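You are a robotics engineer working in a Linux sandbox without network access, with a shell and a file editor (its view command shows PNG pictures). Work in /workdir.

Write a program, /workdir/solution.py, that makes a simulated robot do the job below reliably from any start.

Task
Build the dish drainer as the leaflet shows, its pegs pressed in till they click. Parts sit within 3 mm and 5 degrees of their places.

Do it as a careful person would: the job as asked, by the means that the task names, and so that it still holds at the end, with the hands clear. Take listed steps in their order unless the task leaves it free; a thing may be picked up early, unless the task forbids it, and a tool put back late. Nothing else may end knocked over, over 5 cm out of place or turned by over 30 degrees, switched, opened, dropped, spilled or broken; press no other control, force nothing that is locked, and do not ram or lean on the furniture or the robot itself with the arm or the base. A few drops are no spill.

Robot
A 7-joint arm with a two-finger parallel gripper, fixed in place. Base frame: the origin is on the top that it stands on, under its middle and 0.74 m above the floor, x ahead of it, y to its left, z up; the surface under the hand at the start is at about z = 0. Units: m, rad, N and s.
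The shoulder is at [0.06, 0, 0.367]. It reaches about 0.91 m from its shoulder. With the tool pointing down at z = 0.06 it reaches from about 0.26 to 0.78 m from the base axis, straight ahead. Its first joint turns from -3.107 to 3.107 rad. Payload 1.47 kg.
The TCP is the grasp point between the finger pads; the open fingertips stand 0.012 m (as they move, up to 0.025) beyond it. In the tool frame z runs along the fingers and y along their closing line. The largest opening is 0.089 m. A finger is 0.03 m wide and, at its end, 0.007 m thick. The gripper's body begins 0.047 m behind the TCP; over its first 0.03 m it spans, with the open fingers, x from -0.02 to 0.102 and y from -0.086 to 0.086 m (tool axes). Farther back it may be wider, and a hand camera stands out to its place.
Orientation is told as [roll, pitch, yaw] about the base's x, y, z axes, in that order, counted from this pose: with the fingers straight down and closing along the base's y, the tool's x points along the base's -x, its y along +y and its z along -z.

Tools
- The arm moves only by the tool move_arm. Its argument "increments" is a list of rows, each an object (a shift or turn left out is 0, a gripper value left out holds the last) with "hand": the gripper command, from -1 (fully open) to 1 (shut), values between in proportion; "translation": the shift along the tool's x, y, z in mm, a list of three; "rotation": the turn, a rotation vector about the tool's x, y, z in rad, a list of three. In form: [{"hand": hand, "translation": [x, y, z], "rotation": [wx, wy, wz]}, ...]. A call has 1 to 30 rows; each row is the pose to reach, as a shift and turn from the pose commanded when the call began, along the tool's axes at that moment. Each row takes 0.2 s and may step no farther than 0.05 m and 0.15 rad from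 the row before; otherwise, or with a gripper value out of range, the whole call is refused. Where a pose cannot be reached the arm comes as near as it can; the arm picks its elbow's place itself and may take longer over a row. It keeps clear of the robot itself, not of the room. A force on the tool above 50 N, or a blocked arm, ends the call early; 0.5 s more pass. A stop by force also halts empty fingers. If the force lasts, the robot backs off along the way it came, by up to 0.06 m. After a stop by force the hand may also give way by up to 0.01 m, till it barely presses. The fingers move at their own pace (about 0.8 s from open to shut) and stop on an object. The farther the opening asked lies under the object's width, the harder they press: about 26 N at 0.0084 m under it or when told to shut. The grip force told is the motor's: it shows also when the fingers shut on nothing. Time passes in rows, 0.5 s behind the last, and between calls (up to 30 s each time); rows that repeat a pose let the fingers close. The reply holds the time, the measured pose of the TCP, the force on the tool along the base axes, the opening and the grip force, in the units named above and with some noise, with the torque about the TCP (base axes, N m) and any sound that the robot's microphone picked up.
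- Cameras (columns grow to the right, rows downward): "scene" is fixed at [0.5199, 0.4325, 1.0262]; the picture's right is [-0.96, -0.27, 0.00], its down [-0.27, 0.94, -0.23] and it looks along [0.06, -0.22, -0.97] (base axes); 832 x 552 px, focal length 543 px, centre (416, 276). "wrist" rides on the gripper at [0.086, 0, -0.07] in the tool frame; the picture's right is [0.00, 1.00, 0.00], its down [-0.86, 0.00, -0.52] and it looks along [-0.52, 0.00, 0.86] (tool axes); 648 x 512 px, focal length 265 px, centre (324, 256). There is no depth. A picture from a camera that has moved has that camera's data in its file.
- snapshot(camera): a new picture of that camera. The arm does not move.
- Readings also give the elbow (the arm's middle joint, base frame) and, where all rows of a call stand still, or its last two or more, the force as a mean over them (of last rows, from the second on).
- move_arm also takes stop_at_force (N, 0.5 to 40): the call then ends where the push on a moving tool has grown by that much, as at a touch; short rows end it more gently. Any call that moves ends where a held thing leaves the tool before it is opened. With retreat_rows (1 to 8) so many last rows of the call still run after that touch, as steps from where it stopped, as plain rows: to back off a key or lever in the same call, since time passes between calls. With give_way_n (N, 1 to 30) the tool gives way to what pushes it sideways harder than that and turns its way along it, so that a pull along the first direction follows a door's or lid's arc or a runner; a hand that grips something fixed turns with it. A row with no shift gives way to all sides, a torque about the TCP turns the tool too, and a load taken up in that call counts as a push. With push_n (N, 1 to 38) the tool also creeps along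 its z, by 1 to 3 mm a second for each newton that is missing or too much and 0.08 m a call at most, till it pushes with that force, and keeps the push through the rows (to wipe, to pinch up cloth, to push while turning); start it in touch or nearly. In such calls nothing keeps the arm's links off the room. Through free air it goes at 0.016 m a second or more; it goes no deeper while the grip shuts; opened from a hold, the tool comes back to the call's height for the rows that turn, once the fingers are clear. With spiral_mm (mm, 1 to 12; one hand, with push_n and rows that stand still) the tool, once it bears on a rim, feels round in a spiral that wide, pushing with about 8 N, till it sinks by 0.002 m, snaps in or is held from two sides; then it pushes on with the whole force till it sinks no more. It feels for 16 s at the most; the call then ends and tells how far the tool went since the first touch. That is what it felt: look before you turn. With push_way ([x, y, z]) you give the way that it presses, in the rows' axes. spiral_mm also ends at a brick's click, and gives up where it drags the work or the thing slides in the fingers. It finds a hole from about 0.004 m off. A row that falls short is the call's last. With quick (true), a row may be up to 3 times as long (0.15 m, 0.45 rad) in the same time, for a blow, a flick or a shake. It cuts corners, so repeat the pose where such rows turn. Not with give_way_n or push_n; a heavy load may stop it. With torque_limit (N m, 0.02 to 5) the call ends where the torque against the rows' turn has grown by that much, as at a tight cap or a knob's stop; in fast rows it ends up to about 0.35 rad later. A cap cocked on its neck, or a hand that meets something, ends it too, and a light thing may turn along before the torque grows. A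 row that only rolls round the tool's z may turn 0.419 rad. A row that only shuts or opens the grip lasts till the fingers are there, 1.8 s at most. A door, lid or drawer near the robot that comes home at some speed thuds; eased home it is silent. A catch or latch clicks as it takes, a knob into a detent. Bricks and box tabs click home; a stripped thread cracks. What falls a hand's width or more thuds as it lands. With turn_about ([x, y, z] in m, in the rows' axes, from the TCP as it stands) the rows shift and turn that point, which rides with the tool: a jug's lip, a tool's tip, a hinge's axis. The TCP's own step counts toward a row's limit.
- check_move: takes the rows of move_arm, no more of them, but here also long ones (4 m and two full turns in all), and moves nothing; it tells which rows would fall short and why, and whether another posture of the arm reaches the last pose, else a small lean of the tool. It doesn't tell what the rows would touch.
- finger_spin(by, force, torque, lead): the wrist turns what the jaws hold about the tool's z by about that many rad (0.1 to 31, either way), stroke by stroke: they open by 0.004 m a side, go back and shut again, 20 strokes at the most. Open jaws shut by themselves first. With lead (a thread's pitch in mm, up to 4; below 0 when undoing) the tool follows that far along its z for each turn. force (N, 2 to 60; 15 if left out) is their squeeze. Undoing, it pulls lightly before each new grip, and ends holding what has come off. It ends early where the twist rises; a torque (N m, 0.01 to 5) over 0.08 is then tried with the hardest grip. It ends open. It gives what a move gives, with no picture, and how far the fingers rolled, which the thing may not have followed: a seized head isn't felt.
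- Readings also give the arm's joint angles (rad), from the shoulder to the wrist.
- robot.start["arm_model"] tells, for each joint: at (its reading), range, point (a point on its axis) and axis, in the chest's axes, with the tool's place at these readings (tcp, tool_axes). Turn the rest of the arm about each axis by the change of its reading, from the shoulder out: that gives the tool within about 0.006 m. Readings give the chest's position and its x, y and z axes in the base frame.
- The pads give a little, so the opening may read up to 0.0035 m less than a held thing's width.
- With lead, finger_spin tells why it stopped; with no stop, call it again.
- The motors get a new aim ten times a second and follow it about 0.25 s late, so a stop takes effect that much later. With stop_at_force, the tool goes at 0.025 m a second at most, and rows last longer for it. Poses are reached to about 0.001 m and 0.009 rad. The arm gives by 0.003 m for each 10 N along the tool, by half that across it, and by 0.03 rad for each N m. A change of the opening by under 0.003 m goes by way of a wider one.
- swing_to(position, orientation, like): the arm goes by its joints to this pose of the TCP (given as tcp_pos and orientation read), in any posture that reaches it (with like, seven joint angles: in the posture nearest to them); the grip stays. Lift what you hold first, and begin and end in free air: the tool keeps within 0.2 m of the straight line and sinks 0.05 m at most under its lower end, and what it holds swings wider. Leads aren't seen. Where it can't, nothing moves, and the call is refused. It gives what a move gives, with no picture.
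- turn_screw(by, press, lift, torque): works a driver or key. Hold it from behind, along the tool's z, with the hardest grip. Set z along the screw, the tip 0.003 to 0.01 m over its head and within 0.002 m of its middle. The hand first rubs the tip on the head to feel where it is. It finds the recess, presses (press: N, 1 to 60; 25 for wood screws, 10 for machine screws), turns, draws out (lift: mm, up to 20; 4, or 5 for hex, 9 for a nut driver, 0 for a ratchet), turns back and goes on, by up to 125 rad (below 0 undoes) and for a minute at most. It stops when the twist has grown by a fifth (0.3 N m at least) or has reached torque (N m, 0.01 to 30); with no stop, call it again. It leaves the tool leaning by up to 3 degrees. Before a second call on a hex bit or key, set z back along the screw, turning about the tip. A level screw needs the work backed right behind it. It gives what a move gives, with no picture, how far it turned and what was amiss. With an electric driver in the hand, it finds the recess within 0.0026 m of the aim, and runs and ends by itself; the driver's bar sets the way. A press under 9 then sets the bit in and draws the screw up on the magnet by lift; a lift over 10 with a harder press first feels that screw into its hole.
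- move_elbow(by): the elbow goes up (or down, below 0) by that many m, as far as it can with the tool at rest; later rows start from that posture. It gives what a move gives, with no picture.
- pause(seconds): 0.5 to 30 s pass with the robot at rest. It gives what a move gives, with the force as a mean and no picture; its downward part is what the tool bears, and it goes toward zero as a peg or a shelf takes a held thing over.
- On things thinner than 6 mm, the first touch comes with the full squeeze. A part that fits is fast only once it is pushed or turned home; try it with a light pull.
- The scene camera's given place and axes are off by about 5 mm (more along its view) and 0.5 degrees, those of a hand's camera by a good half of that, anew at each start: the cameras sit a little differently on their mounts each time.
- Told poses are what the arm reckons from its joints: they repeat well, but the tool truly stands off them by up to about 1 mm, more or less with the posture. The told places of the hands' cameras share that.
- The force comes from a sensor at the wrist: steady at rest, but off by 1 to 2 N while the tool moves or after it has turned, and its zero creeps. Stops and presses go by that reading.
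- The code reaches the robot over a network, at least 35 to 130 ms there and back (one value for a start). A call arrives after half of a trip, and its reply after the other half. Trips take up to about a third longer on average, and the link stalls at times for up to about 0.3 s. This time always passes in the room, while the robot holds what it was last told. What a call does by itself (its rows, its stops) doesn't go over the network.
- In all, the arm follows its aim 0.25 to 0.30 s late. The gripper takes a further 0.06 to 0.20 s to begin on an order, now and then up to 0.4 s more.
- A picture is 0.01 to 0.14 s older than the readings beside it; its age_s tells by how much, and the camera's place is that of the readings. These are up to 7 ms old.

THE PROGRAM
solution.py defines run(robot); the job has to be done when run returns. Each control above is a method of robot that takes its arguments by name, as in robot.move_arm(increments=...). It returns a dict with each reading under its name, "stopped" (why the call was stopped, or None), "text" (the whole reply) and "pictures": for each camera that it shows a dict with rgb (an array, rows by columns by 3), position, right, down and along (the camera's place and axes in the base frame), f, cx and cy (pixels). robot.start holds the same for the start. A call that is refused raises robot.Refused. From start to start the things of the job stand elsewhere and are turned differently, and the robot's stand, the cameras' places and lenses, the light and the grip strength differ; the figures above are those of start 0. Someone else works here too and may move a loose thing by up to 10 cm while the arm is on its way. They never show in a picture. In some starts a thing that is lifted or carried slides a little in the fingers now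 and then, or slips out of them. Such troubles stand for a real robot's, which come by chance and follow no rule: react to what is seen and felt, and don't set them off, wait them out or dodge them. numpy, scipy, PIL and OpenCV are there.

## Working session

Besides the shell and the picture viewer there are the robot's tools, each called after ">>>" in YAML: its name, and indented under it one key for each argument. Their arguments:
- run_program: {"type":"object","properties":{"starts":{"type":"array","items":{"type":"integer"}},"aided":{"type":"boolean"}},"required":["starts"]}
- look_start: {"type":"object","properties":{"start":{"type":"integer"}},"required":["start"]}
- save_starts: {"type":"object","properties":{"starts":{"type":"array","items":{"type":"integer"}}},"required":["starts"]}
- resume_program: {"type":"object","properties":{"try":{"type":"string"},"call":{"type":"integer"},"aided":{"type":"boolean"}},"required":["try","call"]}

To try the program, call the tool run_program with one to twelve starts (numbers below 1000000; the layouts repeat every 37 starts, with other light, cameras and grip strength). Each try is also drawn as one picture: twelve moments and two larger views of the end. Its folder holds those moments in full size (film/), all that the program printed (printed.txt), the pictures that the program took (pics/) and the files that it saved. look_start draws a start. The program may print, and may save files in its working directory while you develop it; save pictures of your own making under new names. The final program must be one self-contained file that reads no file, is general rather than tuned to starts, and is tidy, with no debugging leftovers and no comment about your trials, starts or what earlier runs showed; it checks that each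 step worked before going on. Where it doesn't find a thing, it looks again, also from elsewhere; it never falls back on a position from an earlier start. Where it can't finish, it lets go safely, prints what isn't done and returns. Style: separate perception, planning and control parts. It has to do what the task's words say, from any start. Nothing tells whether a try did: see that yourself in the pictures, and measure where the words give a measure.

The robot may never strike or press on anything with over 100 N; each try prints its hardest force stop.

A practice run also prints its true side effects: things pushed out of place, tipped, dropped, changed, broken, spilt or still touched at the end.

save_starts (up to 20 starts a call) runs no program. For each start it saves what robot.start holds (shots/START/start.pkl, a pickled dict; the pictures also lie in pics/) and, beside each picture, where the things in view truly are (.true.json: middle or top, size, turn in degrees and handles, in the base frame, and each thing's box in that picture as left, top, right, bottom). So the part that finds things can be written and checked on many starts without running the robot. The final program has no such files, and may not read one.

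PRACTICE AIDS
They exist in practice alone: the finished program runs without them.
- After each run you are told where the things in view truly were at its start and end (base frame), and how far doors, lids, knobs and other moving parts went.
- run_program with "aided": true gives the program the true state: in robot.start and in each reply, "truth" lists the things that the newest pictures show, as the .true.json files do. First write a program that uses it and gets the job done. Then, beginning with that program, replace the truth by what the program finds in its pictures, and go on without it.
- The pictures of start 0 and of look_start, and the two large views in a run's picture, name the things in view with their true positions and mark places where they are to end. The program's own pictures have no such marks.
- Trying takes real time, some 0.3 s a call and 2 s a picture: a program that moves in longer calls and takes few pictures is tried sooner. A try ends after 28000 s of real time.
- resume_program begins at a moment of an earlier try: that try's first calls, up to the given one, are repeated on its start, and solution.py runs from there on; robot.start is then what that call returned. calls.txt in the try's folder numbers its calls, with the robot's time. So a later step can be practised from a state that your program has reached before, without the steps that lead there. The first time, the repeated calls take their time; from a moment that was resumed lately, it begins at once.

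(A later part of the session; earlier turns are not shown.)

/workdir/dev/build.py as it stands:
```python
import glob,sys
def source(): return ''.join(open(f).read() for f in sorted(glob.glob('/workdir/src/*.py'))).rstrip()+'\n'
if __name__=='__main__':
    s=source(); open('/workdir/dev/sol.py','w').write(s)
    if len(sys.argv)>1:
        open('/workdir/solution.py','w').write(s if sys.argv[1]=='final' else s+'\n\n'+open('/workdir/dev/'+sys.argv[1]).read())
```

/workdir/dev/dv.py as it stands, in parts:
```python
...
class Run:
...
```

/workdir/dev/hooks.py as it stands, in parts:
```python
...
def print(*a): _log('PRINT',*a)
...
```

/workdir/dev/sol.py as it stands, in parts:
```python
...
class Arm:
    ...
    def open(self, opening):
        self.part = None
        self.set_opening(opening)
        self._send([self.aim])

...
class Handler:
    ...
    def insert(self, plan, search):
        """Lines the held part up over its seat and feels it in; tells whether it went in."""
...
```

```bash
cd /workdir && cat src/20_vision.py src/25_search.py
```

```text
# ======================================================================================
# Perception
# ======================================================================================

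DIRECTIONS = 8


class View:
    """One picture of the wrist camera, with the maps that the searches and fits read."""

    def __init__(self, picture, tool, opening, mount):
        axes = np.column_stack([picture[key] for key in ("right", "down", "along")])
        self.told = frame(picture["position"], Rotation.from_matrix(axes).as_matrix())
        self.tool, self.mount = tool, mount
        self.f = float(picture["f"])
        self.centre = np.array([picture["cx"], picture["cy"]], float) - 0.5
        rgb = cv2.GaussianBlur(np.asarray(picture["rgb"], np.float32), (0, 0), 0.7)
        self.size = np.array(rgb.shape[1::-1])
        self.tensor = self._edge_tensor(rgb)
        self.free = self._beside_hand(opening)
        self._colours = self._colour_maps(rgb.reshape(-1, 3))

    @property
    def pose(self):
        return self.told @ self.mount.error

    def project(self, points):
        """Pixels of points in the base frame, and the same points in the camera's frame."""
        local = apply(inverse(self.pose), points)
        return self.pixels(local), local

    def pixels(self, local):
        return local[..., :2] * (self.f / np.maximum(local[..., 2:], 0.005)) + self.centre

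    def cells(self, pixels):
        """Flat indices of pixels into the maps; those outside land on the border, which isn't free."""
        u = np.clip(pixels[..., 0] + 0.5, 0, self.size[0] - 1).astype(np.int32)
        v = np.clip(pixels[..., 1] + 0.5, 0, self.size[1] - 1).astype(np.int32)
        return v * self.size[0] + u

    def colour(self, which, cells):
        """How much the cells look teal, wooden or white, from 0 to 1."""
        return self._colours[which, cells] / np.float32(255)

    def nearness(self, direction, cells):
        """How near the cells are to an edge that runs in one of several directions, from 0 to 1."""
        return self._nearness[direction, cells] / np.float32(255)

    @staticmethod
    def _edge_tensor(rgb):
        dx = cv2.Scharr(rgb, cv2.CV_32F, 1, 0) / 32
        dy = cv2.Scharr(rgb, cv2.CV_32F, 0, 1) / 32
        level = cv2.GaussianBlur(rgb.mean(axis=2), (0, 0), 4) + 25
        return np.dstack([(dx * dx - dy * dy).mean(axis=2), 2 * (dx * dy).mean(axis=2), level])

    def _colour_maps(self, rgb):
        """The colours are judged with the camera's cast taken out."""
        some = rgb[self.free][::7]
        top = some.max(axis=1)
        greys = np.vstack([some[(np.ptp(some, axis=1) < 0.2 * top) & (top > 50) & (top < 245)], np.ones((50, 3))])
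        red, green, blue = (rgb / np.median(greys / greys[:, 1:2], axis=0).astype(np.float32)).T
        teal = ramp((green - red) / (green + red + 20), 0.045, 0.13)
        wood = ramp((red - blue) / (red + blue + 20), 0.10, 0.19) * ramp(red - green, 0, 5)
        white = ramp(green / np.percentile(green, 97), 0.55, 0.75) * (1 - np.maximum(teal, wood))
        return (np.array([teal, wood, white]) * 255).astype(np.uint8)

    def _nearness(self):
        maps = []
        for angle in np.arange(DIRECTIONS) * 2 * math.pi / DIRECTIONS:
            across = -self.tensor[..., 0] * math.cos(angle) - self.tensor[..., 1] * math.sin(angle)
            aligned = ramp(across / (np.hypot(self.tensor[..., 0], self.tensor[..., 1]) + 1e-6), 0.6, 0.9)
            strength = edge_weight(np.sqrt(np.maximum(across, 0)) / self.tensor[..., 2]) * aligned
            spread = cv2.GaussianBlur(cv2.dilate(strength, np.ones((3, 3), np.uint8)), (0, 0), 1.5)
            maps.append((spread.ravel() * 255).astype(np.uint8))
        return np.array(maps)

    def _beside_hand(self, opening):
        free = np.zeros(self.size[::-1], np.uint8)
        free[3:-3, 3:-3] = 1
        for part in finger_boxes(opening) + [box((-25, 25), (-57, 57), (-65, -44.5))]:
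            pixels, _ = self.project(apply(self.tool, box_corners([part])))
            cv2.fillConvexPoly(free, cv2.convexHull(np.clip(pixels, -4000, 4000).astype(np.int32)), 0)
        return cv2.erode(free, np.ones((5, 5), np.uint8)).ravel().astype(bool)

    def edges_across(self, pixels, normals, reach, keep=3):
        """The strongest edges within reach along each normal: offsets in pixels, and weights."""
        steps = np.arange(-reach - 1, reach + 1.1, 0.5)
        where = (pixels[:, None] + steps[:, None] * normals[:, None]).astype(np.float32)
        tensor = cv2.remap(self.tensor, where[..., 0], where[..., 1], cv2.INTER_CUBIC, borderMode=cv2.BORDER_REPLICATE)
        nx, ny = normals[:, :1], normals[:, 1:]
        slope = np.sqrt(np.maximum(tensor[..., 0] * (nx * nx - ny * ny) + tensor[..., 1] * 2 * nx * ny, 0))
        before, here, after = slope[:, :-2], slope[:, 1:-1], slope[:, 2:]
        peak = (here > before) & (here >= after) & self.free[self.cells(where[:, 1:-1])]
        weight = np.where(peak, edge_weight(here / tensor[:, 1:-1, 2]), 0)
        offset = steps[1:-1] + 0.25 * (after - before) / np.maximum(2 * here - before - after, 1e-6)
        best = np.argsort(-weight, axis=1)[:, :keep]
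        weight = np.take_along_axis(weight, best, 1)
        return np.where(weight > 0, np.take_along_axis(offset, best, 1), 0), weight


def ramp(values, low, high):
    return np.clip((values - low) / (high - low), 0, 1)


def edge_weight(contrast):
    """From 0 for grain and texture to 1 for a clear edge."""
    return contrast ** 3 / (contrast ** 3 + 0.03 ** 3)


class Mount:
    """How the wrist camera truly sits, relative to its told place."""

    def __init__(self):
        self.error = np.eye(4)


def outline_samples(shape, eyes, rows=slice(None)):
    """Edge points of a shape as seen from eyes (in its own frame), and whether they face them."""
    edges = shape.edges[rows]
    points, along, face_a, face_b, radius = edges[:, 0:3], edges[:, 3:6], edges[:, 6:9], edges[:, 9:12], edges[:, 12:]
    sight = eyes[..., None, :] - points
    facing = ((sight * face_a).sum(axis=-1) >= 0) | ((sight * face_b).sum(axis=-1) >= 0)
    if radius.any():
        points = points + radius * unit(np.cross(along, sight))
    return np.broadcast_to(points, sight.shape), along, facing


class Trace:
    """The edges of a body that show in a view, paired with the picture's edges near them."""

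    def __init__(self, body, view, others, reach):
        self.body, self.view = body, view
        eye = view.pose[:3, 3]
        points, along, facing = outline_samples(body.shape, apply(inverse(body.pose), eye))
        world = apply(body.pose, points)
        pixels, local = view.project(world)
        step = view.project(apply(body.pose, points + along * MM))[0] - pixels
        length = np.linalg.norm(step, axis=1)
        shows = facing & view.free[view.cells(pixels)] & (local[:, 2] > 0.02) & (length * local[:, 2] > 0.15 * MM * view.f)
        index = np.flatnonzero(shows)
        for blocker, shrink in [(body, 0.8 * MM)] + [(other, -0.5 * MM) for other in others]:
            index = index[~blocker.hides(eye, world[index], shrink)]
        self.index, self.points, self.pixels = index, points[index], pixels[index]
        self.normals = unit(step[index]) @ np.array([[0.0, 1.0], [-1.0, 0.0]])
        self.share = np.minimum(length[index] * EDGE_SPACING / 5, 1)
        self.offsets, self.weights = np.zeros((2, 0, 1))
        if len(index):
            self.offsets, self.weights = view.edges_across(self.pixels, self.normals, reach)

    def support(self, blur=0.9):
        """How much of the outline lies on edges of the picture, and how much of it shows."""
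        on_edge = (self.weights * np.exp(-0.5 * (self.offsets / blur) ** 2)).max(axis=1)
        return on_edge @ self.share, self.share.sum()

    def equations(self, blur):
        """Misses in pixels, their weights and their slopes by a shift and turn of body and camera."""
        view, camera = self.view, self.view.pose
        world = apply(self.body.pose, self.points)
        pixels, local = view.project(world)
        misses = ((pixels - self.pixels) * self.normals).sum(axis=1)[:, None] - self.offsets
        belief = self.weights * np.exp(-0.5 * (misses / blur) ** 2)
        belief /= belief.sum(axis=1, keepdims=True) + 0.25
        weight = belief.sum(axis=1)
        miss = (belief * misses).sum(axis=1) / np.maximum(weight, 1e-12)
        depth = local[:, 2:]
        slope = np.hstack([self.normals, -(self.normals * local[:, :2] / depth).sum(axis=1, keepdims=True)]) * view.f / depth
        push = slope @ camera[:3, :3].T
        by_body = np.hstack([push, np.cross(world - self.body.middle, push)])
        return miss, weight * self.share, by_body, -np.hstack([slope, np.cross(local, slope)])


def freedom(shift, swing, axes=np.eye(3)):
    """How far a body may be from its guess: spreads in mm along and in degrees about the axes."""
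    basis = np.zeros((6, 6))
    basis[:3, :3] = axes * np.multiply(shift, MM)
    basis[3:, 3:] = axes * np.multiply(swing, DEG)
    return basis


def fit(body, views, others, leeway, reach=6, mount=None):
    """Moves the body (and the camera's mount, if given) till its edges lie on those of the views."""
    basis = np.zeros((12, 12))
    basis[:6, :6] = leeway
    if mount:
        basis[6:, 6:] = freedom(3, 0.35)
    guess, pivot, state = body.pose, body.middle, np.zeros(12)
    seat = mount.error if mount else None
    blurs = [0.8, 0.8]
    while blurs[0] < reach / 2.5:
        blurs.insert(0, blurs[0] * 1.7)
    for blur in blurs:
        traces = [Trace(body, view, others, math.ceil(2.5 * blur)) for view in views]
        for _ in range(4):
            normal, right = np.eye(12), -state
            for trace in traces:
                miss, weight, by_body, by_camera = trace.equations(blur)
                slopes = np.hstack([by_body, by_camera]) @ basis
                weighted = slopes.T * (weight / (1 + blur ** 2))
                normal, right = normal + weighted @ slopes, right - weighted @ miss
            state = state + np.linalg.solve(normal, right)
            change = basis @ state
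            body.pose = shifted(turned(guess, turn(change[3:6]), pivot), change[:3])
            if mount:
                mount.error = seat @ frame(change[6:9], turn(change[9:]))


def edge_support(body, views, others):
    """The share of the body's visible outline that lies on edges of the pictures."""
    found, shown = np.sum([Trace(body, view, others, 3).support() for view in views], axis=0)
    return found / (shown + 5)


def colour_support(body, views, others):
    """The share of the body's visible spots that have the colour they should."""
    spots, found, shown = apply(body.pose, body.shape.spots), 0, 0
    for view in views:
        cells = view.cells(view.project(spots)[0])
        shows = view.free[cells]
        for other in others:
            shows = shows & ~other.hides(view.pose[:3, 3], spots, 0)
        found, shown = found + view.colour(body.shape.colours, cells) @ shows, shown + shows.sum()
    return (found + 0.7) / (shown + 1)


def likeness(body, views, others):
    return edge_support(body, views, others) * colour_support(body, views, others)


class Guesses:
    """Many poses of one shape, scored together against pictures."""

    def __init__(self, shape, places, rotations):
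        self.shape, self.places, self.rotations = shape, places, rotations

    def take(self, index):
        return Guesses(self.shape, self.places[index], self.rotations[index])

    def best(self, scores, count):
        return self.take(np.argsort(-scores)[:count])

    def body(self, i):
        return Body(self.shape, frame(self.places[i] - self.rotations[i] @ self.shape.spots[0], self.rotations[i]))

    def _seen_from(self, view, points):
        """Batches of the guesses that lie in a view: indices, rotations and origins in its frame."""
        pixels, places = view.project(self.places)
        inside = (np.abs(pixels - view.centre) < view.size * 0.56).all(axis=1) & (places[:, 2] < 0.55)
        batch = 40000 // points
        inside = np.flatnonzero(inside)
        for index in (inside[i:i + batch] for i in range(0, len(inside), batch)):
            rotations = view.pose[:3, :3].T @ self.rotations[index]
            yield index, rotations.transpose(0, 2, 1), places[index] - rotations @ self.shape.spots[0]

    def colour_scores(self, views):
        found, shown = np.zeros((2, len(self.places)))
        for view in views:
            for index, back, origins in self._seen_from(view, len(self.shape.spots)):
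                cells = view.cells(view.pixels(self.shape.spots @ back + origins[:, None]))
                found[index] += (view.colour(self.shape.colours, cells) * view.free[cells]).sum(axis=1)
                shown[index] += view.free[cells].sum(axis=1)
        return found / (shown + 0.1 * len(self.shape.spots))

    def edge_scores(self, views, samples):
        rows = np.linspace(0, len(self.shape.edges) - 1, min(samples, len(self.shape.edges))).astype(int)
        found, shown = np.zeros((2, len(self.places)))
        for view in views:
            for index, back, origins in self._seen_from(view, len(rows)):
                points, along, facing = outline_samples(self.shape, -(back @ origins[..., None])[..., 0], rows)
                local, along = points @ back + origins[:, None], along @ back
                run = along[..., :2] * local[..., 2:] - local[..., :2] * along[..., 2:]
                way = np.rint(np.arctan2(run[..., 1], run[..., 0]) * DIRECTIONS / math.pi).astype(int) % DIRECTIONS
                cells = view.cells(view.pixels(local))
                shows = facing & view.free[cells]
                found[index] += (view.nearness(way, cells) * shows).sum(axis=1)
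                shown[index] += shows.sum(axis=1)
        return found / (shown + 0.25 * len(rows))

    def scores(self, views, samples):
        return self.colour_scores(views) * self.edge_scores(views, samples)

    def leaders(self, scores, count, spacing=12 * MM):
        """The best guesses that differ clearly from each other."""
        chosen, left = [], np.argsort(-scores)
        spots = self.places[:, None] + (self.shape.spots - self.shape.spots[0]) @ self.rotations.transpose(0, 2, 1)
        while len(left) and len(chosen) < count:
            chosen.append(left[0])
            apart = np.linalg.norm(spots[left, :, None] - spots[left[0]], axis=3).min(axis=2).max(axis=1)
            left = left[apart > spacing]
        return self.take(np.array(chosen, int))

    def varied(self, tries, scale, random):
        """Each guess, followed by small random changes of it."""
        many = self.take(np.repeat(np.arange(len(self.places)), tries))
        changes = random.normal(size=(len(many.places), 6)) * scale
        changes[::tries] = 0
        return Guesses(self.shape, many.places + changes[:, :3] * 2.5 * MM, turn(changes[:, 3:] * 4 * DEG) @ many.rotations)

    def polished(self, views, random, rounds=(1.0, 0.7, 0.4), tries=60):
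        """Each guess moved to the best of many small random changes, several times over."""
        now = self
        for scale in rounds if len(self.places) else ():
            many = now.varied(tries, scale, random)
            now = many.take(many.scores(views, 60).reshape(-1, tries).argmax(axis=1) + np.arange(len(now.places)) * tries)
        return now


def coloured_places(points, colour, views, known):
    """The points that have a colour in the pictures and that no known body accounts for."""
    for body in known:
        near = np.flatnonzero(np.linalg.norm(points - body.middle, axis=1) < 0.2)
        points = np.delete(points, near[body.distance(points[near]) < 1.5 * MM], axis=0)
    right, wrong = np.zeros((2, len(points)))
    for view in views:
        cells = view.cells(view.project(points)[0])
        right += view.colour(colour, cells) * view.free[cells]
        wrong += (1 - view.colour(colour, cells)) * view.free[cells]
    keep = np.flatnonzero((right > 0.7) & (right > 0.4 * wrong))
    points, right, wrong = points[keep], *np.zeros((2, len(keep)))
    for view in views:
        cells = view.cells(view.project(points)[0])
        shows = view.free[cells]
        for body in known:
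            index = np.flatnonzero(shows)
            shows[index] = ~body.hides(view.pose[:3, 3], points[index], 0)
        right += view.colour(colour, cells) * shows
        wrong += (1 - view.colour(colour, cells)) * shows
    return points[(right > 0.7) & (right > 2.5 * wrong)]


def near_edges(points, views):
    """The points that show near clear edges, as those inside a thing do and those of a bare top don't."""
    near, shown = np.zeros((2, len(points)))
    for view in views:
        contrast = np.sqrt(np.hypot(view.tensor[..., 0], view.tensor[..., 1])) / view.tensor[..., 2]
        busy = cv2.dilate(ramp(contrast, 0.05, 0.09), np.ones((17, 17), np.uint8)).ravel()
        cells = view.cells(view.project(points)[0])
        near, shown = near + busy[cells] * view.free[cells], shown + view.free[cells]
    return points[near > 0.75 * shown]


def work_area(spacing):
    """A level grid over all that lies within the arm's reach."""
    grid = np.mgrid[0.1:0.97:spacing, -0.6:0.6:spacing, 0:1].reshape(3, -1).T
    return grid[np.linalg.norm(grid, axis=1) < 0.97]


def resting_guesses(shape, rest, level, views, known):
    """Poses of a shape that lies on a level in one of its steady ways."""
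    height = level - ((shape.skin - shape.spots[0]) @ rest[2]).min()
    places = work_area(10 * MM if shape is BASE else 4 * MM) + height * Z
    places = coloured_places(places, shape.colours[0], views, known)
    if shape.colours[0] == WOOD:
        places = near_edges(places, views)
    span = 360 if shape.symmetry == 1 or rest[2, 2] ** 2 < 0.5 else 180 if shape.symmetry == 2 else 1
    rotations = turn(np.outer(np.arange(0, span, 5) * DEG, Z)) @ rest
    return Guesses(shape, np.repeat(places, len(rotations), axis=0), np.tile(rotations, (len(places), 1, 1)))


def strewn_guesses(shape, level, views, known, random):
    """Poses of a shape that may lean on anything: random ones, bred over several rounds."""
    places = np.concatenate([coloured_places(work_area(6 * MM) + (level + height) * Z, shape.colours[0], views, known)
                             for height in np.arange(3, 125, 7) * MM])
    if shape.colours[0] == WOOD:
        places = near_edges(places, views)
    count = min(120000, 1000 * len(places))
    if not count:
        return Guesses(shape, places, np.zeros((0, 3, 3)))
    rests = np.array(shape.rests)[random.integers(len(shape.rests), size=count)]
    tilts = random.normal(size=(count, 3)) * random.choice([10, 25, 70], size=(count, 1)) * DEG
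    rotations = turn(np.outer(random.uniform(0, 2 * math.pi, count), Z)) @ turn(tilts) @ rests
    guesses = Guesses(shape, places[random.integers(len(places), size=count)], rotations)
    guesses = guesses.best(guesses.colour_scores(views), 12000)
    for scale, keep in ((2.5, 1500), (1.8, 600), (1.2, 200)):
        guesses = guesses.best(guesses.scores(views, 40), keep).varied(12000 // keep, scale, random)
    return guesses


def shortlist(guesses, views, count):
    """Narrows many guesses down to a few, with ever more thorough scores."""
    colour = guesses.colour_scores(views)
    guesses = guesses.best(colour, min(40000, (colour > 0.55).sum()))
    guesses = guesses.best(guesses.scores(views, 24), 5000)
    scores = guesses.scores(views, 100)
    return guesses.leaders(scores, count)
```

```bash
cd /workdir/runs && cat ../dev/f.sh ../dev/dv.py ../dev/bm.py; grep -h "REFIT.* base " 013_start47/log.txt | cut -c1-170
```

```text
f () 
{ 
    awk -v a=$2 -v b=$3 '{c=substr($2,2)+0} c>=a&&c<=b' $1/log.txt | sed 's/cpu *[0-9]* *\(\. \)\?//; s/stop_at_force/sf/; s/move_/m/' | cut -c1-${4:-200}
}
import sys,pickle,glob,time,json,os
sys.path.insert(0,'/workdir/dev')
import build; open('/workdir/dev/sol.py','w').write(build.source())
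import sol
from sol import *
from PIL import Image
np.set_printoptions(precision=4,suppress=True,linewidth=170)
_s=pickle.load(open('/workdir/shots/0/start.pkl','rb'))
def campose(p): return frame(p['position'],Rotation.from_matrix(np.column_stack([p[k] for k in ('right','down','along')])).as_matrix())
CAM=inverse(frame(_s['tcp_pos'],Rotation.from_euler('xyz',_s['orientation']).as_matrix()@FINGERS_DOWN))@campose(_s['pictures']['wrist'])
def mkview(p,mount,w=0.0888):
    v=View(p,campose(p)@inverse(CAM),w,mount); v.raw=p['rgb']; return v
def draw(view,bodies,others=None,k=2,mask=False,crop=None):
    im=cv2.resize(view.raw,None,fx=k,fy=k,interpolation=cv2.INTER_CUBIC)
    if mask:
        m=cv2.resize(view.free.reshape(view.size[::-1]).astype(np.uint8),None,fx=k,fy=k,interpolation=0); im[m==0]=im[m==0]*0.7+[0,0,70]
    for b in bodies:
        if b.shape.edges is None: continue
        t=Trace(b,view,[o for o in (bodies if others is None else others) if o is not b],3)
        ok=(t.weights*np.exp(-0.5*(t.offsets/0.9)**2)).max(axis=1) if len(t.index) else []
        for p,o in zip(t.pixels,ok):
            q=((p+0.5)*k-0.5)*16; cv2.circle(im,(int(q[0]),int(q[1])),20,(0,255,0) if o>0.5 else (255,0,0),-1,cv2.LINE_AA,4)
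    if crop: im=im[crop[1]*k:crop[3]*k,crop[0]*k:crop[2]*k]
    return im
def sheet(ims,cols=2,f='/tmp/a.jpg'):
    h=max(i.shape[0] for i in ims); w=max(i.shape[1] for i in ims)
    M=np.zeros((h*((len(ims)+cols-1)//cols),w*cols,3),np.uint8)
    for n,i in enumerate(ims): M[n//cols*h:n//cols*h+i.shape[0],n%cols*w:n%cols*w+i.shape[1]]=i
    Image.fromarray(M).save(f,quality=90)
def show(T): return '%s %s'%(np.round(T[:3,3]*1000,2),np.round(rotvec_of(T[:3,:3])/DEG,2))
def nominal(by):
    B=[Body(BASE,frame((0.53,by,0.023)))]
    B+=[Body(RAIL,frame((x,by,0.008),turn(Z*90*DEG))) for x in (0.33,0.272)]
    B+=[Body(FIN,frame((0.734+0.034*k,by+0.015,0.017))) for k in range(5)]
    B+=[Body(POT,frame((0.198,by-0.025,0.008)))]
    B+=[Body(PEG,frame((0.43-0.058*k,by+0.152,0.008))) for k in range(5)]
    return B
def dimfit(make,p0,poses,views,others,blurs=(3,2,1.3,0.8,0.8),sig=3,boxes=None):
    """make(p)->edges array; fits p (mm) with bodies fixed at poses"""
    p=np.array(p0,float)
    def body(p,T):
        s=Shape.__new__(Shape); s.edges=make(p); s.boxes=boxes if boxes is not None else np.array([box((900,901),(0,1),(0,1))]); s.middle=np.zeros(3); return Body(s,T)
    for blur in blurs:
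        N=np.eye(len(p))/sig**2; r=-(p-p0)/sig**2; sup=np.zeros(2)
        for T in poses:
            b=body(p,T); oth=[o for o in others if np.abs(o.pose-T).max()>1e-9]
            bs=[body(p+1e-4*e,T) for e in np.eye(len(p))]
            for v in views:
                t=Trace(b,v,oth,math.ceil(2.5*blur))
                if not len(t.index): continue
                miss,w,_,_=t.equations(blur); sup+=t.support()
                eye=apply(inverse(T),v.pose[:3,3])
                J=np.array([((v.project(apply(T,outline_samples(x.shape,eye)[0][t.index]))[0]-t.pixels)*t.normals).sum(1)/1e-4 for x in bs]).T
                N+=(J.T*w)@J; r-=(J.T*w)@miss
        p=p+np.linalg.solve(N,r)
    return np.round(p,2),round(sup[0]/sup[1],2)
def jointmount(B,V,m,n=4):
    for blur in (2,1.3,0.8,0.8)[:n]:
        N=np.eye(6)*1e3; r=np.zeros(6)
        for b in B:
            for v in V:
                t=Trace(b,v,[o for o in B if o is not b],math.ceil(2.5*blur))
                miss,w,_,J=t.equations(blur); N+=(J.T*w)@J; r-=(J.T*w)@miss
        d=np.linalg.solve(N,r); m.error=m.error@frame(d[:3],turn(d[3:]))
def survey(s,run='008'):
    S=pickle.load(open(f'/workdir/runs/{run}_start{s}/shots.pkl','rb')); m=Mount()
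    V=[mkview(x[2]['pictures']['wrist'],m) for x in S]
    T={}
    for x in S:
        for t in x[2]['truth']: T[(t['name'],tuple(t['centre']))]=t
    return V,m,list(T.values())

SH={s.name:s for s in (BASE,RAIL,FIN,POT,PEG,COMB,PEG_HOLDER)}
class Run:
    def __init__(s,name):
        d=glob.glob(f'/workdir/runs/{name}')[0]; s.raw,s.events,s.start=pickle.load(open(d+'/dump.pkl','rb')); s.mount=Mount(); s.cache={}; s.dir=d
        for e in s.events:
            if e[0]=='find': s.mount.error=e[2]['mount']; break
    def view(s,n):
        if n not in s.cache:
            x=s.raw[n]
            if isinstance(x['pic']['rgb'],tuple): o,sh=x['pic']['rgb']; x['pic']['rgb']=np.fromfile(s.dir+'/raw.bin',np.uint8,int(np.prod(sh)),offset=o).reshape(sh)
            v=View(x['pic'],x['tool'],x['w'],s.mount); v.raw=x['pic']['rgb']; v.n=n; v.truth=x['truth']; s.cache[n]=v
        return s.cache[n]
    def bycall(s,*c): return [s.view(n) for n,x in enumerate(s.raw) if any(a<=x['call']<=b for a,b in [k if isinstance(k,tuple) else (k,k) for k in c])]
    def scene(s,e):
        ev=s.events[e]; st=ev[2] if ev[0]=='find' else ev[1]; sc=Scene(); sc.mount=s.mount
        for n,T in st['bodies']:
            b=Body(SH[n],T)
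            if n=='base': sc.base=b
            elif b.shape in STEPS: sc.parts.append(b)
            else: sc.holders.append(b)
        return sc
    def refit(s,e):
        _,ns,n,pre,post,oth,m,lee=s.events[e]
        return [s.view(i) for i in ns],Body(SH[n],pre),Body(SH[n],post),[Body(SH[a],T) for a,T in oth],lee
"""when did the base move"""
import sys,glob,pickle
for d in sorted(glob.glob(f'/workdir/runs/{sys.argv[1]}_*'),key=lambda d:int(d.split('start')[1])):
    raw=pickle.load(open(d+'/dump.pkl','rb'))[0]; last=None; out=[]; lc=0
    for x in raw:
        for t in x['truth']:
            if t['name']=='drainer base':
                c=t['centre']
                if last and max(abs(c[0]-last[0]),abs(c[1]-last[1]))>0.0015: out.append('c%d-%d(%d,%d)'%(lc,x['call'],round((c[0]-last[0])*1000),round((c[1]-last[1])*1000))); last=c
                last=last or c; lc=x['call']
    print(d.split('_')[-1],*out[:7])
 70.8 c36 cpu 23 REFIT e4 refitted base 0.67 d [0.4, 0.4, 1.1] [0.0, 0.0, 0.1] err [0.0, 1.6, -0.5] tilt 0.0/0
 77.8 c42 cpu 24 REFIT e6 refitted base 0.71 d [0.0, -0.5, -0.6] [0.0, 0.0, -0.0] err [0.0, 1.1, -1.1] tilt 0.0/0
 87.1 c50 cpu 24 REFIT e7 refitted base 0.68 d [-0.1, 0.2, -0.6] [0.0, 0.0, 0.0] err [-0.0, 1.3, -1.7] tilt 0.0/0
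104.7 c60 cpu 26 REFIT e12 refitted base 0.55 d [-0.1, -0.0, 0.2] [0.0, 0.0, -0.0] err [-0.1, 1.3, -1.5] tilt 0.0/0
113.2 c67 cpu 27 REFIT e13 refitted base 0.65 d [0.1, 0.3, -0.2] [0.0, 0.0, 0.0] err [-0.1, 1.5, -1.7] tilt 0.0/0
128.2 c76 cpu 28 REFIT e18 refitted base 0.67 d [0.1, -0.2, 0.1] [0.0, 0.0, -0.0] err [0.0, 1.3, -1.5] tilt 0.0/0
136.5 c83 cpu 28 REFIT e19 refitted base 0.65 d [-0.4, -0.1, -0.2] [0.0, 0.0, -0.0] err [-0.4, 1.2, -1.8] tilt 0.0/0
156.1 c96 cpu 30 REFIT e24 refitted base 0.68 d [0.5, -0.2, 0.2] [0.0, 0.0, 0.0] err [0.1, 0.9, -1.5] tilt 0.0/0
165.6 c105 cpu 30 REFIT e25 refitted base 0.74 d [-0.2, -0.1, 0.0] [0.0, 0.0, 0.0] err [-0.1, 0.9, -1.5] tilt 0.0/0
210.2 c138 cpu 34 REFIT e29 refitted base 0.69 d [0.1, 0.3, -0.0] [0.0, 0.0, -0.0] err [0.0, 1.2, -1.5] tilt 0.0/0
230.2 c149 cpu 37 REFIT e34 refitted base 0.48 d [0.0, -0.3, 0.2] [0.0, 0.0, -0.1] err [0.0, 0.9, -1.3] tilt 0.0/0
240.1 c158 cpu 37 REFIT e35 refitted base 0.47 d [0.1, -0.0, -0.0] [0.0, 0.0, -0.0] err [0.2, 0.9, -1.4] tilt 0.0/0
260.1 c170 cpu 40 REFIT e40 refitted base 0.63 d [-0.1, 0.5, 0.6] [0.0, 0.0, 0.1] err [0.0, 1.3, -0.8] tilt 0.0/0
267.6 c177 cpu 40 REFIT e41 refitted base 0.65 d [-0.1, -0.0, -0.7] [0.0, 0.0, -0.0] err [-0.1, 1.3, -1.4] tilt 0.0/0
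285.2 c189 cpu 43 REFIT e46 refitted base 0.61 d [0.1, -0.2, 0.0] [0.0, 0.0, -0.0] err [0.0, 1.1, -1.4] tilt 0.0/0
293.1 c196 cpu 44 REFIT e47 refitted base 0.63 d [0.1, -0.2, -0.2] [0.0, 0.0, -0.0] err [0.1, 0.9, -1.6] tilt 0.0/0
312.9 c206 cpu 47 REFIT e52 refitted base 0.60 d [0.2, 0.6, 0.8] [0.0, 0.0, 0.1] err [0.3, 1.6, -0.8] tilt 0.0/0
322.0 c213 cpu 47 REFIT e53 refitted base 0.69 d [0.2, -0.7, 0.2] [0.0, 0.0, 0.0] err [0.4, 0.8, -0.7] tilt 0.0/0
337.8 c223 cpu 49 REFIT e58 refitted base 0.65 d [-0.7, 0.1, -0.6] [0.0, 0.0, -0.1] err [-0.3, 0.9, -1.2] tilt 0.0/0
347.6 c232 cpu 49 REFIT e59 refitted base 0.56 d [-0.0, 0.4, -0.4] [0.0, 0.0, 0.1] err [-0.3, 1.4, -1.6] tilt 0.0/0
363.1 c242 cpu 50 REFIT e64 refitted base 0.61 d [0.3, -0.1, -0.0] [0.0, 0.0, -0.1] err [0.0, 1.3, -1.6] tilt 0.0/0
375.3 c252 cpu 51 REFIT e65 refitted base 0.59 d [0.0, 0.2, 0.2] [0.0, 0.0, 0.1] err [0.0, 1.5, -1.4] tilt 0.0/0
390.9 c262 cpu 52 REFIT e70 refitted base 0.61 d [-0.0, -0.1, -0.1] [0.0, 0.0, -0.1] err [0.0, 1.3, -1.5] tilt 0.0/0
401.1 c271 cpu 53 REFIT e71 refitted base 0.49 d [-0.2, -0.0, -0.2] [0.0, 0.0, 0.1] err [-0.2, 1.3, -1.7] tilt 0.0/0
416.6 c281 cpu 54 REFIT e76 refitted base 0.49 d [0.2, 0.1, 0.2] [0.0, 0.0, -0.1] err [0.0, 1.4, -1.5] tilt 0.0/0
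429.0 c292 cpu 54 REFIT e77 refitted base 0.46 d [0.2, 0.3, -0.1] [0.0, 0.0, 0.1] err [0.3, 1.6, -1.5] tilt 0.0/0
444.4 c302 cpu 56 REFIT e82 refitted base 0.42 d [-0.2, -0.2, -0.0] [0.0, 0.0, -0.0] err [0.1, 1.4, -1.6] tilt 0.0/0
459.4 c312 cpu 60 REFIT e83 refitted base 0.43 d [0.2, 0.2, -0.2] [0.0, 0.0, -0.0] err [0.1, 1.4, -1.9] tilt 0.0/0
473.2 c319 cpu 65 REFIT e85 refitted base 0.52 d [-0.2, -0.2, -0.4] [0.0, 0.0, 0.1] err [-0.1, 1.3, -2.3] tilt 0.0/0
500.1 c341 cpu 68 REFIT e86 refitted base 0.48 d [1.0, 0.0, -1.2] [0.0, 0.0, 0.0] err [0.9, 1.3, -3.4] tilt 0.0/0
521.5 c356 cpu 71 REFIT e91 refitted base 0.38 d [1.8, 2.7, -1.1] [0.0, 0.0, -0.2] err [2.8, 4.0, -4.5] tilt 0.0/0
533.3 c363 cpu 76 REFIT e93 refitted base 0.17 d [0.8, 4.1, -0.4] [0.0, 0.0, 1.2] err [3.6, 8.1, -4.9] tilt 0.0/0
577.7 c391 cpu 85 REFIT e94 refitted base 0.05 d [1.5, 0.7, -1.0] [0.0, 0.0, -0.2] err [4.3, 4.7, -5.5] tilt 0.0/0
633.8 c416 cpu112 REFIT e95 refitted base 0.11 d [6.0, -9.4, -2.3] [0.0, 0.0, 0.2] err [8.8, -5.4, -6.9] tilt 0.0/0
691.3 c442 cpu138 REFIT e96 refitted base 0.05 d [1.4, 2.0, -0.8] [0.0, 0.0, 0.2] err [4.2, 6.0, -5.4] tilt 0.0/0
745.8 c467 cpu165 REFIT e97 refitted base 0.05 d [1.0, 2.0, -1.2] [0.0, 0.0, 0.3] err [3.8, 5.9, -5.7] tilt 0.0/0
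806.3 c492 cpu195 REFIT e98 refitted base 0.06 d [1.4, 2.5, -1.0] [0.0, 0.0, 0.3] err [4.2, 6.4, -5.6] tilt 0.0/0
867.3 c518 cpu225 REFIT e99 refitted base 0.05 d [1.6, 1.8, -0.7] [0.0, 0.0, 0.1] err [4.4, 5.7, -5.3] tilt 0.0/0
```

```bash
cd /workdir/runs && cat > /tmp/t1.py <<'E'
import sys; sys.path.insert(0,'/workdir/dev')
from dv import *
R=Run('013_start47')
for i,e in enumerate(R.events):
    if e[0]=='refit' and e[2]=='base' and i%4<2: T=e[3][:3,:3]; print(i,'%.1e'%np.abs(T.T@T-np.eye(3)).max(),end=' | ')
E
../dev/py /tmp/t1.py; echo; . ../dev/f.sh; f 013_start47 106 116 190; echo; f 013_start42 99 108 190; f 013_start42 132 141 190;
```

```text
4 4.4e-16 | 12 1.0e-14 | 13 3.1e-14 | 24 8.3e-13 | 25 2.5e-12 | 29 7.4e-12 | 40 2.0e-10 | 41 6.0e-10 | 52 1.6e-08 | 53 4.9e-08 | 64 1.3e-06 | 65 4.0e-06 | 76 1.1e-04 | 77 3.2e-04 | 85 8.7e-03 | 93 2.6e-01 | 96 2.6e-01 | 97 2.6e-01 | 
168.3 c106 m 1  [0.588, -0.0009, 0.1853] F [0.2, -0.1, 0.1] w 0.0201 0.0 q3 0.033 lag [0.2, -0.3, -0.4]
170.3 c107 swing 0  [0.7948, 0.0458, 0.1858] F [0.2, 0.0, 0.5] w 0.0201 0.1 q3 0.042 lag [0.3, 0.1, 0.1]
171.5 c108 m 2  [0.7946, 0.0463, 0.1283] F [-0.2, -0.3, 0.0] w 0.0201 0.0 q3 0.044 lag [0.1, 0.6, 0.3]
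171.5 c109 REFIT e28 check_before_taking fin 0.82 d [-0.5, 0.1, -0.1] [-0.0, 0.2, -0.1] err [-0.1, 1.0, -0.8] tilt 0.1/0
172.8 c110 m 2  [0.7957, 0.046, 0.1165] F [-0.2, 0.0, 0.1] w 0.0201 0.0 q3 0.044 lag [-0.4, 0.2, 0.4]
174.7 c111 m 6 {'sf': 8} [0.8005, 0.0457, 0.0895] F [-0.2, -0.1, 0.4] w 0.0201 0.1 q3 0.044 lag [0.2, -0.0, 0.6]
175.9 c112 m 1  [0.7976, 0.0455, 0.0889] F [-5.5, -0.5, 2.2] w 0.0071 16.6 q3 0.044 lag [-2.7, -0.2, 0.0]
177.1 c113 m 2 {'sf': 8} [0.7961, 0.046, 0.0942] F [-5.4, -0.1, -1.4] w 0.0068 15.0 q3 0.045 lag [-4.2, 0.3, -3.7]
177.9 c114 m 1  [0.795, 0.0461, 0.0936] F [-1.6, -0.1, -0.3] w 0.006 14.9 q3 0.045 lag [-1.1, 0.1, -0.6]
179.2 c115 m 1  [0.7957, 0.046, 0.0945] F [0.4, -0.2, -0.1] w 0.0201 0.0 q3 0.047 lag [-0.4, 0.0, 0.3]
179.2 c115 PRINT Looking again: the fin is stuck.
180.2 c116 m 1  [0.7957, 0.046, 0.0945] F [0.4, -0.3, -0.1] w 0.0299 0.0 q3 0.047 lag [-0.4, 0.0, 0.3]

158.5 c99 m 1  [0.7945, 0.0444, 0.1289] F [0.0, -0.1, 0.2] w 0.0199 0.1 q3 0.042 lag [0.6, -0.1, 1.6]
160.1 c100 m 1  [0.7936, 0.0447, 0.1278] F [-0.1, -0.3, 0.3] w 0.0199 0.1 q3 0.042 lag [-0.3, 0.2, 0.5]
160.1 c101 REFIT e26 check_before_taking fin 0.79 d [-0.2, -0.1, -0.0] [-0.2, 0.4, -0.1] err [-0.2, 0.3, -1.4] tilt 0.4/0
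161.4 c102 m 2  [0.7962, 0.0449, 0.1159] F [-0.2, -0.1, 0.4] w 0.0199 0.1 q3 0.042 lag [0.2, 0.1, 0.4]
163.2 c103 m 6 {'sf': 8} [0.7995, 0.0448, 0.0882] F [-0.1, 0.0, 0.2] w 0.0199 0.0 q3 0.044 lag [-0.0, -0.1, -0.1]
164.2 c104 m 1  [0.7967, 0.0449, 0.0878] F [-5.7, -0.2, 1.9] w 0.0072 17.3 q3 0.044 lag [-2.8, 0.0, -0.5]
165.2 c105 m 2 {'sf': 8} [0.7963, 0.0448, 0.0943] F [-6.4, -0.4, -1.4] w 0.0068 17.0 q3 0.045 lag [-3.2, -0.1, -3.0]
166.1 c106 m 1  [0.7952, 0.0449, 0.0944] F [-2.3, -0.2, 0.1] w 0.0061 16.6 q3 0.045 lag [-1.1, 0.1, 0.1]
167.3 c107 m 1  [0.7963, 0.0446, 0.0945] F [-0.1, -0.1, 0.0] w 0.0199 0.1 q3 0.042 lag [0.0, -0.2, 0.2]
167.3 c107 PRINT Looking again: the fin is stuck.
168.3 c108 m 1  [0.7963, 0.0446, 0.0944] F [-0.2, 0.1, 0.0] w 0.03 0.0 q3 0.042 lag [0.0, -0.2, 0.1]
204.0 c132 swing 0  [0.7922, 0.0462, 0.2018] F [0.0, -0.1, -0.4] w 0.0196 0.0 q3 0.017 lag [0.1, 0.2, 0.3]
205.0 c133 m 2  [0.7923, 0.0456, 0.1309] F [0.3, -0.4, 0.5] w 0.0196 0.0 q3 0.023 lag [0.2, -0.4, 0.9]
205.0 c134 REFIT e30 check_before_taking fin 0.78 d [2.0, 0.1, -0.3] [-0.0, -0.1, 3.2] err [-0.5, 0.6, 1.0] tilt 0.1/0
206.3 c135 m 2  [0.7955, 0.0454, 0.1181] F [0.0, 0.0, 0.3] w 0.0196 0.0 q3 0.037 lag [-0.1, -0.3, 0.2]
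208.2 c136 m 6 {'sf': 8} [0.7996, 0.0462, 0.0911] F [-0.3, 0.3, -0.3] w 0.0196 0.1 q3 0.038 lag [0.0, 0.3, 0.1]
209.5 c137 m 1  [0.7965, 0.0461, 0.0907] F [-4.8, 0.0, 1.9] w 0.0068 18.9 q3 0.038 lag [-3.1, 0.2, -0.3]
210.5 c138 m 2 {'sf': 8} [0.7958, 0.0456, 0.096] F [-5.1, 0.2, -1.4] w 0.0065 18.5 q3 0.04 lag [-3.8, -0.3, -4.0]
211.3 c139 m 1  [0.7951, 0.0459, 0.0955] F [-1.5, 0.1, -0.5] w 0.0061 18.8 q3 0.04 lag [-0.7, 0.3, -0.5]
212.5 c140 m 1  [0.7959, 0.0455, 0.0964] F [-0.1, 0.0, 0.0] w 0.0199 0.1 q3 0.04 lag [0.1, -0.1, 0.4]
212.5 c140 PRINT Looking again: the fin is stuck.
213.6 c141 m 1  [0.7958, 0.0454, 0.0964] F [-0.1, 0.1, 0.1] w 0.03 0.0 q3 0.04 lag [0.0, -0.2, 0.4]
```

```bash
cd /workdir/runs && cat > /tmp/w.py <<'E'
import glob,re,sys
for d in sorted(glob.glob(f'/workdir/runs/{sys.argv[1]}_*')):
    L=open(d+'/log.txt').read().split('\n')
    for i,l in enumerate(L):
        m=re.search(r'PLAN e\d+ fin \[(\d+)\.0, \S+ (\d+).* depth (\d+) cant (-?\d+).*pick \((\d+)',l)
        if m and abs(int(m[4]))>3 and int(m[2])>43:
            j=next((k for k in range(i,min(i+16,len(L))) if re.search(r' w 0\.0[01]\d* ([3-9]|\d\d)\.',L[k])),None)
            if j is None: continue
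            out=[]
            for k in range(j,j+4):
                q=re.search(r'F (\[.*?\]) w (\S+) (\S+).*?(FORCE)?.*?(lag \[.*\])?$',L[k])
                if q: out.append('%s w%.1f/%.0f %s%s'%(q[1].replace(' ',''),float(q[2])*1000,float(q[3]),'STOP' if 'FORCE' in L[k] else '',(re.search(r'lag (\[.*\])',L[k]) or ['',''])[1].replace(' ','')))
            print(d[-2:],m[1],'d'+m[3],'c'+m[4],'y'+m[5],' | '.join(out[:int(sys.argv[2])]))
E
python3 /tmp/w.py 013 3 | sort -k2,2 -s | cut -c1-190; python3 ../dev/bm.py 013
```

```text
37 768 d30 c-4 y270 [-4.0,-0.1,1.9] w6.1/28 [-1.6,0.1,-0.2] | [0.0,0.0,-0.5] w6.1/27 [-0.0,-0.5,0.0] | [-0.1,-0.4,-0.7] w6.1/28 [-0.7,-0.4,-0.1]
42 799 d21 c-8 y267 [-4.8,0.0,1.9] w6.8/19 [-3.1,0.2,-0.3] | [-5.1,0.2,-1.4] w6.5/18 [-3.8,-0.3,-4.0] | [-1.5,0.1,-0.5] w6.1/19 [-0.7,0.3,-0.5]
42 799 d21 c-8 y267 [-1.6,-0.1,0.5] w8.0/6 [-0.7,0.1,0.5] | [-1.9,-0.1,-0.6] w8.0/6 [-1.0,0.5,-0.6] | [0.1,0.1,-0.3] w6.1/26 [0.1,-0.1,0.1]
51 799 d30 c4 y90 [-3.5,0.6,1.0] w7.7/19 [-2.3,0.2,0.1] | [-4.7,-0.3,-1.5] w6.8/17 [-3.7,0.1,-3.8] | [-3.0,-0.3,-0.2] w6.4/17 [-1.5,0.2,-0.7]
42 800 d21 c-8 y267 [-5.3,-0.4,1.5] w6.8/20 [-2.8,-0.1,-0.3] | [-5.1,0.1,-1.4] w6.5/19 [-3.7,-0.3,-3.2] | [-2.2,-0.2,0.0] w6.1/19 [-0.5,0.1,0.3]
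37 801 d15 c-8 y267 [-0.9,-0.1,0.0] w8.0/5 [-0.6,0.5,0.2] | [-1.8,-0.3,-1.0] w8.0/5 [-0.4,-0.1,0.1] | [0.2,0.1,-0.2] w6.1/27 [0.1,-0.0,0.1]
51 801 d21 c-8 y270 [-5.6,-0.1,1.7] w6.8/17 [-2.8,0.1,0.1] | [-5.7,-0.1,-0.7] w6.8/17 [-3.3,0.5,-1.3] | [-2.7,-0.2,0.1] w5.9/17 [-0.9,0.2,-0.1]
59 801 d21 c-8 y270 [-1.3,0.2,-0.1] w7.1/7 [-0.6,-0.3,0.0] | [-1.5,0.1,-0.3] w7.1/7 [-0.7,-0.2,-0.7] | [0.0,0.0,-0.5] w6.0/5 [-0.0,-0.1,0.2]
59 801 d15 c-8 y270 [-1.3,0.2,-0.1] w7.1/7 [-0.6,-0.3,0.0] | [-1.5,0.1,-0.3] w7.1/7 [-0.7,-0.2,-0.7] | [0.0,0.0,-0.5] w6.0/5 [-0.0,-0.1,0.2]
37 802 d21 c-8 y270 [-1.6,-0.1,0.1] w8.3/5 [-0.5,0.1,-0.1] | [-5.1,-0.1,-1.4] w6.7/18 [-3.2,-0.4,-3.3] | [-3.1,0.1,0.0] w6.1/18 [-1.3,-0.3,-0.3]
37 802 d21 c8 y90 [-0.9,-0.1,0.0] w8.0/5 [-0.6,0.5,0.2] | [-1.8,-0.3,-1.0] w8.0/5 [-0.4,-0.1,0.1] | [0.2,0.1,-0.2] w6.1/27 [0.1,-0.0,0.1]
42 802 d21 c-8 y270 [-5.7,-0.2,1.9] w7.2/17 [-2.8,0.0,-0.5] | [-6.4,-0.4,-1.4] w6.8/17 [-3.2,-0.1,-3.0] | [-2.3,-0.2,0.1] w6.1/17 [-1.1,0.1,0.1]
47 802 d21 c-8 y270 [-5.5,-0.5,2.2] w7.1/17 [-2.7,-0.2,0.0] | [-5.4,-0.1,-1.4] w6.8/15 [-4.2,0.3,-3.7] | [-1.6,-0.1,-0.3] w6.0/15 [-1.1,0.1,-0.6]
47 802 d21 c8 y90 [-4.9,-0.3,2.5] w6.8/18 [-2.4,0.5,0.4] | [-5.3,0.3,-0.1] w7.1/18 [-2.3,0.0,0.2] | [-0.1,-0.6,-0.4] w6.0/17 [-0.3,0.2,-0.1]
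48 802 d21 c-8 y270 [-2.2,-0.1,0.3] w8.3/6 [-0.7,0.2,-0.4] | [-1.7,-0.4,-0.7] w8.3/5 [-0.9,-0.1,0.4] | [-0.6,-0.5,2.7] w5.9/27 
49 802 d21 c8 y90 [-1.9,-1.0,0.3] w8.4/4 [-0.4,-0.6,0.0] | [-2.7,0.8,-1.0] w7.7/7 [-1.7,0.1,-1.5] | [0.2,-0.5,-0.3] w5.9/27 [0.0,0.2,-0.6]
51 802 d21 c-8 y270 [-6.3,-0.4,2.2] w7.3/20 [-3.0,-0.0,-0.1] | [-5.6,-0.5,-1.4] w6.4/18 [-4.5,-0.2,-3.4] | [-1.8,-0.2,-0.4] w5.9/18 [-1.3,-0.3,-1.1]
51 802 d21 c8 y90 [-2.1,-0.7,0.7] w8.4/7 [-0.8,-0.5,-0.3] | [-2.5,-0.4,-1.5] w7.9/7 [-1.0,0.4,-0.5] | [-0.5,0.6,-0.6] w5.9/27 [0.2,0.0,-0.3]
51 803 d21 c8 y90 [-3.5,0.6,1.0] w7.7/19 [-2.3,0.2,0.1] | [-4.7,-0.3,-1.5] w6.8/17 [-3.7,0.1,-3.8] | [-3.0,-0.3,-0.2] w6.4/17 [-1.5,0.2,-0.7]
57 803 d21 c-8 y270 [-5.6,-0.1,2.4] w6.8/18 [-2.7,0.2,-0.4] | [-6.0,0.3,-1.4] w6.8/17 [-2.7,0.0,-1.9] | [-3.7,0.3,-0.5] w6.5/17 [-1.0,-0.2,0.2]
57 803 d21 c8 y90 [-2.2,0.0,0.3] w8.3/8 [-1.0,-0.2,-0.6] | [-2.8,0.2,-1.1] w8.3/8 [-1.2,-0.2,-1.1] | [-0.1,-0.2,-0.7] w6.0/3 [0.5,0.4,0.4]
59 835 d15 c-16 y270 [-0.9,0.0,1.5] w9.7/7 [-0.2,-0.0,0.6] | [-1.6,-0.3,-0.5] w9.2/7 [-0.5,0.2,-0.1] | [-0.1,0.1,-0.4] w6.0/25 [-0.2,-0.0,0.0]
37 836 d15 c-16 y270 [-1.5,-0.1,0.3] w9.6/9 [-0.6,0.2,0.1] | [-1.8,-0.5,-1.0] w9.6/8 [-0.7,0.2,-0.7] | [0.0,0.2,-0.4] w6.1/27 [-0.5,-0.1,-0.5]
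42 836 d15 c-16 y270 [-2.9,-0.1,1.0] w9.1/17 [-1.6,-0.1,-0.3] | [-3.4,0.1,-1.5] w8.7/16 [-2.6,0.2,-3.0] | [-2.7,0.2,0.0] w8.4/15 [-1.2,-0.3,-0.8]
47 836 d15 c-16 y270 [-1.4,0.1,1.0] w10.0/9 [-0.1,-0.3,-0.0] | [-2.2,-0.2,-0.7] w9.5/8 [-0.7,0.3,-0.2] | [-0.2,0.0,-0.8] w6.0/21 [0.6,0.3,0.1]
48 836 d15 c-16 y270 [-3.0,0.3,0.6] w10.6/10 [-1.2,-0.2,-0.0] | [-2.8,-0.5,-1.6] w9.9/9 [-1.8,-0.2,-1.7] | [-0.1,0.1,0.1] w5.9/20 [-0.1,-0.6,-0.3]
49 836 d15 c16 y90 [-0.9,0.4,0.3] w9.3/8 [-0.4,0.2,-0.6] | [-1.5,-0.6,-0.6] w9.3/7 [-0.6,-0.6,-0.2] | [0.1,0.3,-0.2] w5.9/26 [0.1,0.1,-0.5]
51 836 d15 c-16 y270 [-1.5,0.0,0.8] w9.9/9 [-1.0,-0.2,-0.1] | [-2.7,-0.3,-1.2] w9.9/9 [-1.3,0.0,-1.4] | [-0.4,0.2,-0.9] w5.9/20 [-0.5,0.3,-0.6]
42 837 d15 c4 y90 [-0.7,0.1,0.1] w8.4/4 [-0.4,0.3,0.0] | [-0.8,-0.1,-0.3] w8.4/5 [-0.5,-0.2,-0.3] | [-0.6,-0.1,2.7] w6.1/27 
57 837 d15 c-16 y270 [-1.3,-0.1,0.5] w9.5/8 [-0.2,-0.4,0.6] | [-2.2,-0.1,-0.9] w9.5/8 [-0.5,-0.1,-0.4] | [0.2,0.0,-0.6] w6.0/27 [0.6,-0.1,-0.7]
42 838 d21 c-12 y271 [-0.7,0.1,0.1] w8.4/4 [-0.4,0.3,0.0] | [-0.8,-0.1,-0.3] w8.4/5 [-0.5,-0.2,-0.3] | [-0.6,-0.1,2.7] w6.1/27 
42 869 d15 c23 y90 [-2.4,-0.3,-0.3] w11.6/12 [-0.6,-0.1,-0.3] | [-2.7,0.5,-1.3] w11.2/11 [-1.4,0.8,-1.8] | [-0.2,0.0,-0.7] w6.1/13 [-0.0,0.8,-0.3]
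59 869 d15 c-26 y270 [-1.8,0.2,0.3] w12.0/10 [-1.4,-0.0,0.5] | [-2.6,0.0,-1.4] w12.0/10 [-1.4,0.6,-1.4] | [-0.2,-0.1,-0.7] w6.0/13 [0.1,-0.3,-0.5]
37 870 d15 c-26 y270 [-1.8,0.0,0.9] w12.5/11 [-0.8,0.2,0.7] | [-2.5,-0.4,-1.4] w12.5/10 [-1.2,-0.3,-1.5] | [0.3,-0.2,-0.4] w6.1/13 [0.5,0.4,0.6]
42 870 d15 c-23 y270 [-3.2,0.4,0.9] w12.0/11 [-0.7,0.1,-0.0] | [-2.9,0.1,-1.5] w11.6/10 [-2.3,-0.0,-2.2] | [-2.1,0.1,0.0] w11.2/10 [-0.7,-0.1,-0.1]
47 870 d15 c-23 y270 [-2.6,-1.2,1.9] w11.6/12 [-0.5,-0.3,0.9] | [-2.5,0.6,-0.9] w11.2/11 [-1.5,0.6,-1.1] | [0.1,-0.1,-0.4] w6.0/14 [-0.3,0.2,-0.2]
49 870 d15 c23 y90 [-1.4,0.4,-0.3] w11.5/8 [-0.3,0.2,0.0] | [-1.8,0.3,-1.3] w11.2/8 [-0.9,-0.3,-1.1] | [0.1,0.2,-0.3] w5.9/12 [0.2,-0.0,-0.1]
51 870 d15 c-26 y270 [-2.8,-0.9,1.3] w12.8/14 [-1.0,0.1,0.3] | [-3.6,0.1,-1.2] w12.3/12 [-2.2,0.3,-3.5] | [-2.5,0.4,-1.5] w11.7/11 [-1.5,0.0,-1.5]
51 870 d15 c26 y90 [-3.5,0.2,1.7] w13.2/15 [-0.8,0.3,0.4] | [-3.6,-0.8,-1.2] w12.3/12 [-2.4,-0.1,-3.5] | [-2.3,-0.2,-1.5] w11.7/11 [-1.7,-0.2,-1.7]
51 870 d15 c-23 y270 [-3.1,0.2,1.9] w14.1/16 [-1.3,0.5,-0.2] | [-5.2,-0.1,-1.5] w13.6/15 [-2.6,-0.0,-3.7] | [-3.5,0.0,0.0] w12.8/11 [-1.2,-0.4,-1.3]
51 870 d15 c-29 y270 [-3.1,0.2,1.9] w14.1/16 [-1.3,0.5,-0.2] | [-5.2,-0.1,-1.5] w13.6/15 [-2.6,-0.0,-3.7] | [-3.5,0.0,0.0] w12.8/11 [-1.2,-0.4,-1.3]
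51 870 d15 c29 y90 [-3.3,-0.1,1.0] w14.1/15 [-0.9,0.4,-0.0] | [-3.2,0.4,-1.3] w13.6/12 [-2.1,0.1,-3.1] | [-2.3,0.3,-0.9] w12.8/11 [-1.2,0.1,-0.9]
51 870 d15 c-26 y270 [-3.2,-0.2,1.9] w13.2/14 [-1.4,0.2,0.3] | [-0.8,-0.1,-0.4] w10.3/4 [0.0,-0.0,-0.1] | [-0.1,0.4,-0.4] w5.9/27 [0.1,0.4,-0.0]
57 870 d15 c-23 y270 [-2.2,0.9,0.9] w12.1/12 [-1.2,-0.2,0.4] | [-2.9,0.3,-1.4] w11.6/11 [-1.6,-0.7,-2.0] | [0.5,-0.1,-0.3] w6.0/11 [-0.3,0.4,-1.0]
48 871 d15 c-23 y270 [-1.6,-0.2,0.6] w11.9/10 [-1.0,0.2,-0.3] | [-2.4,0.0,-0.5] w11.9/9 [-1.5,-0.0,-0.9] | [0.0,0.3,-0.5] w5.9/14 [-0.5,0.1,-0.5]
start37
start42
start47
start48
start49
start51
start57
start59
```

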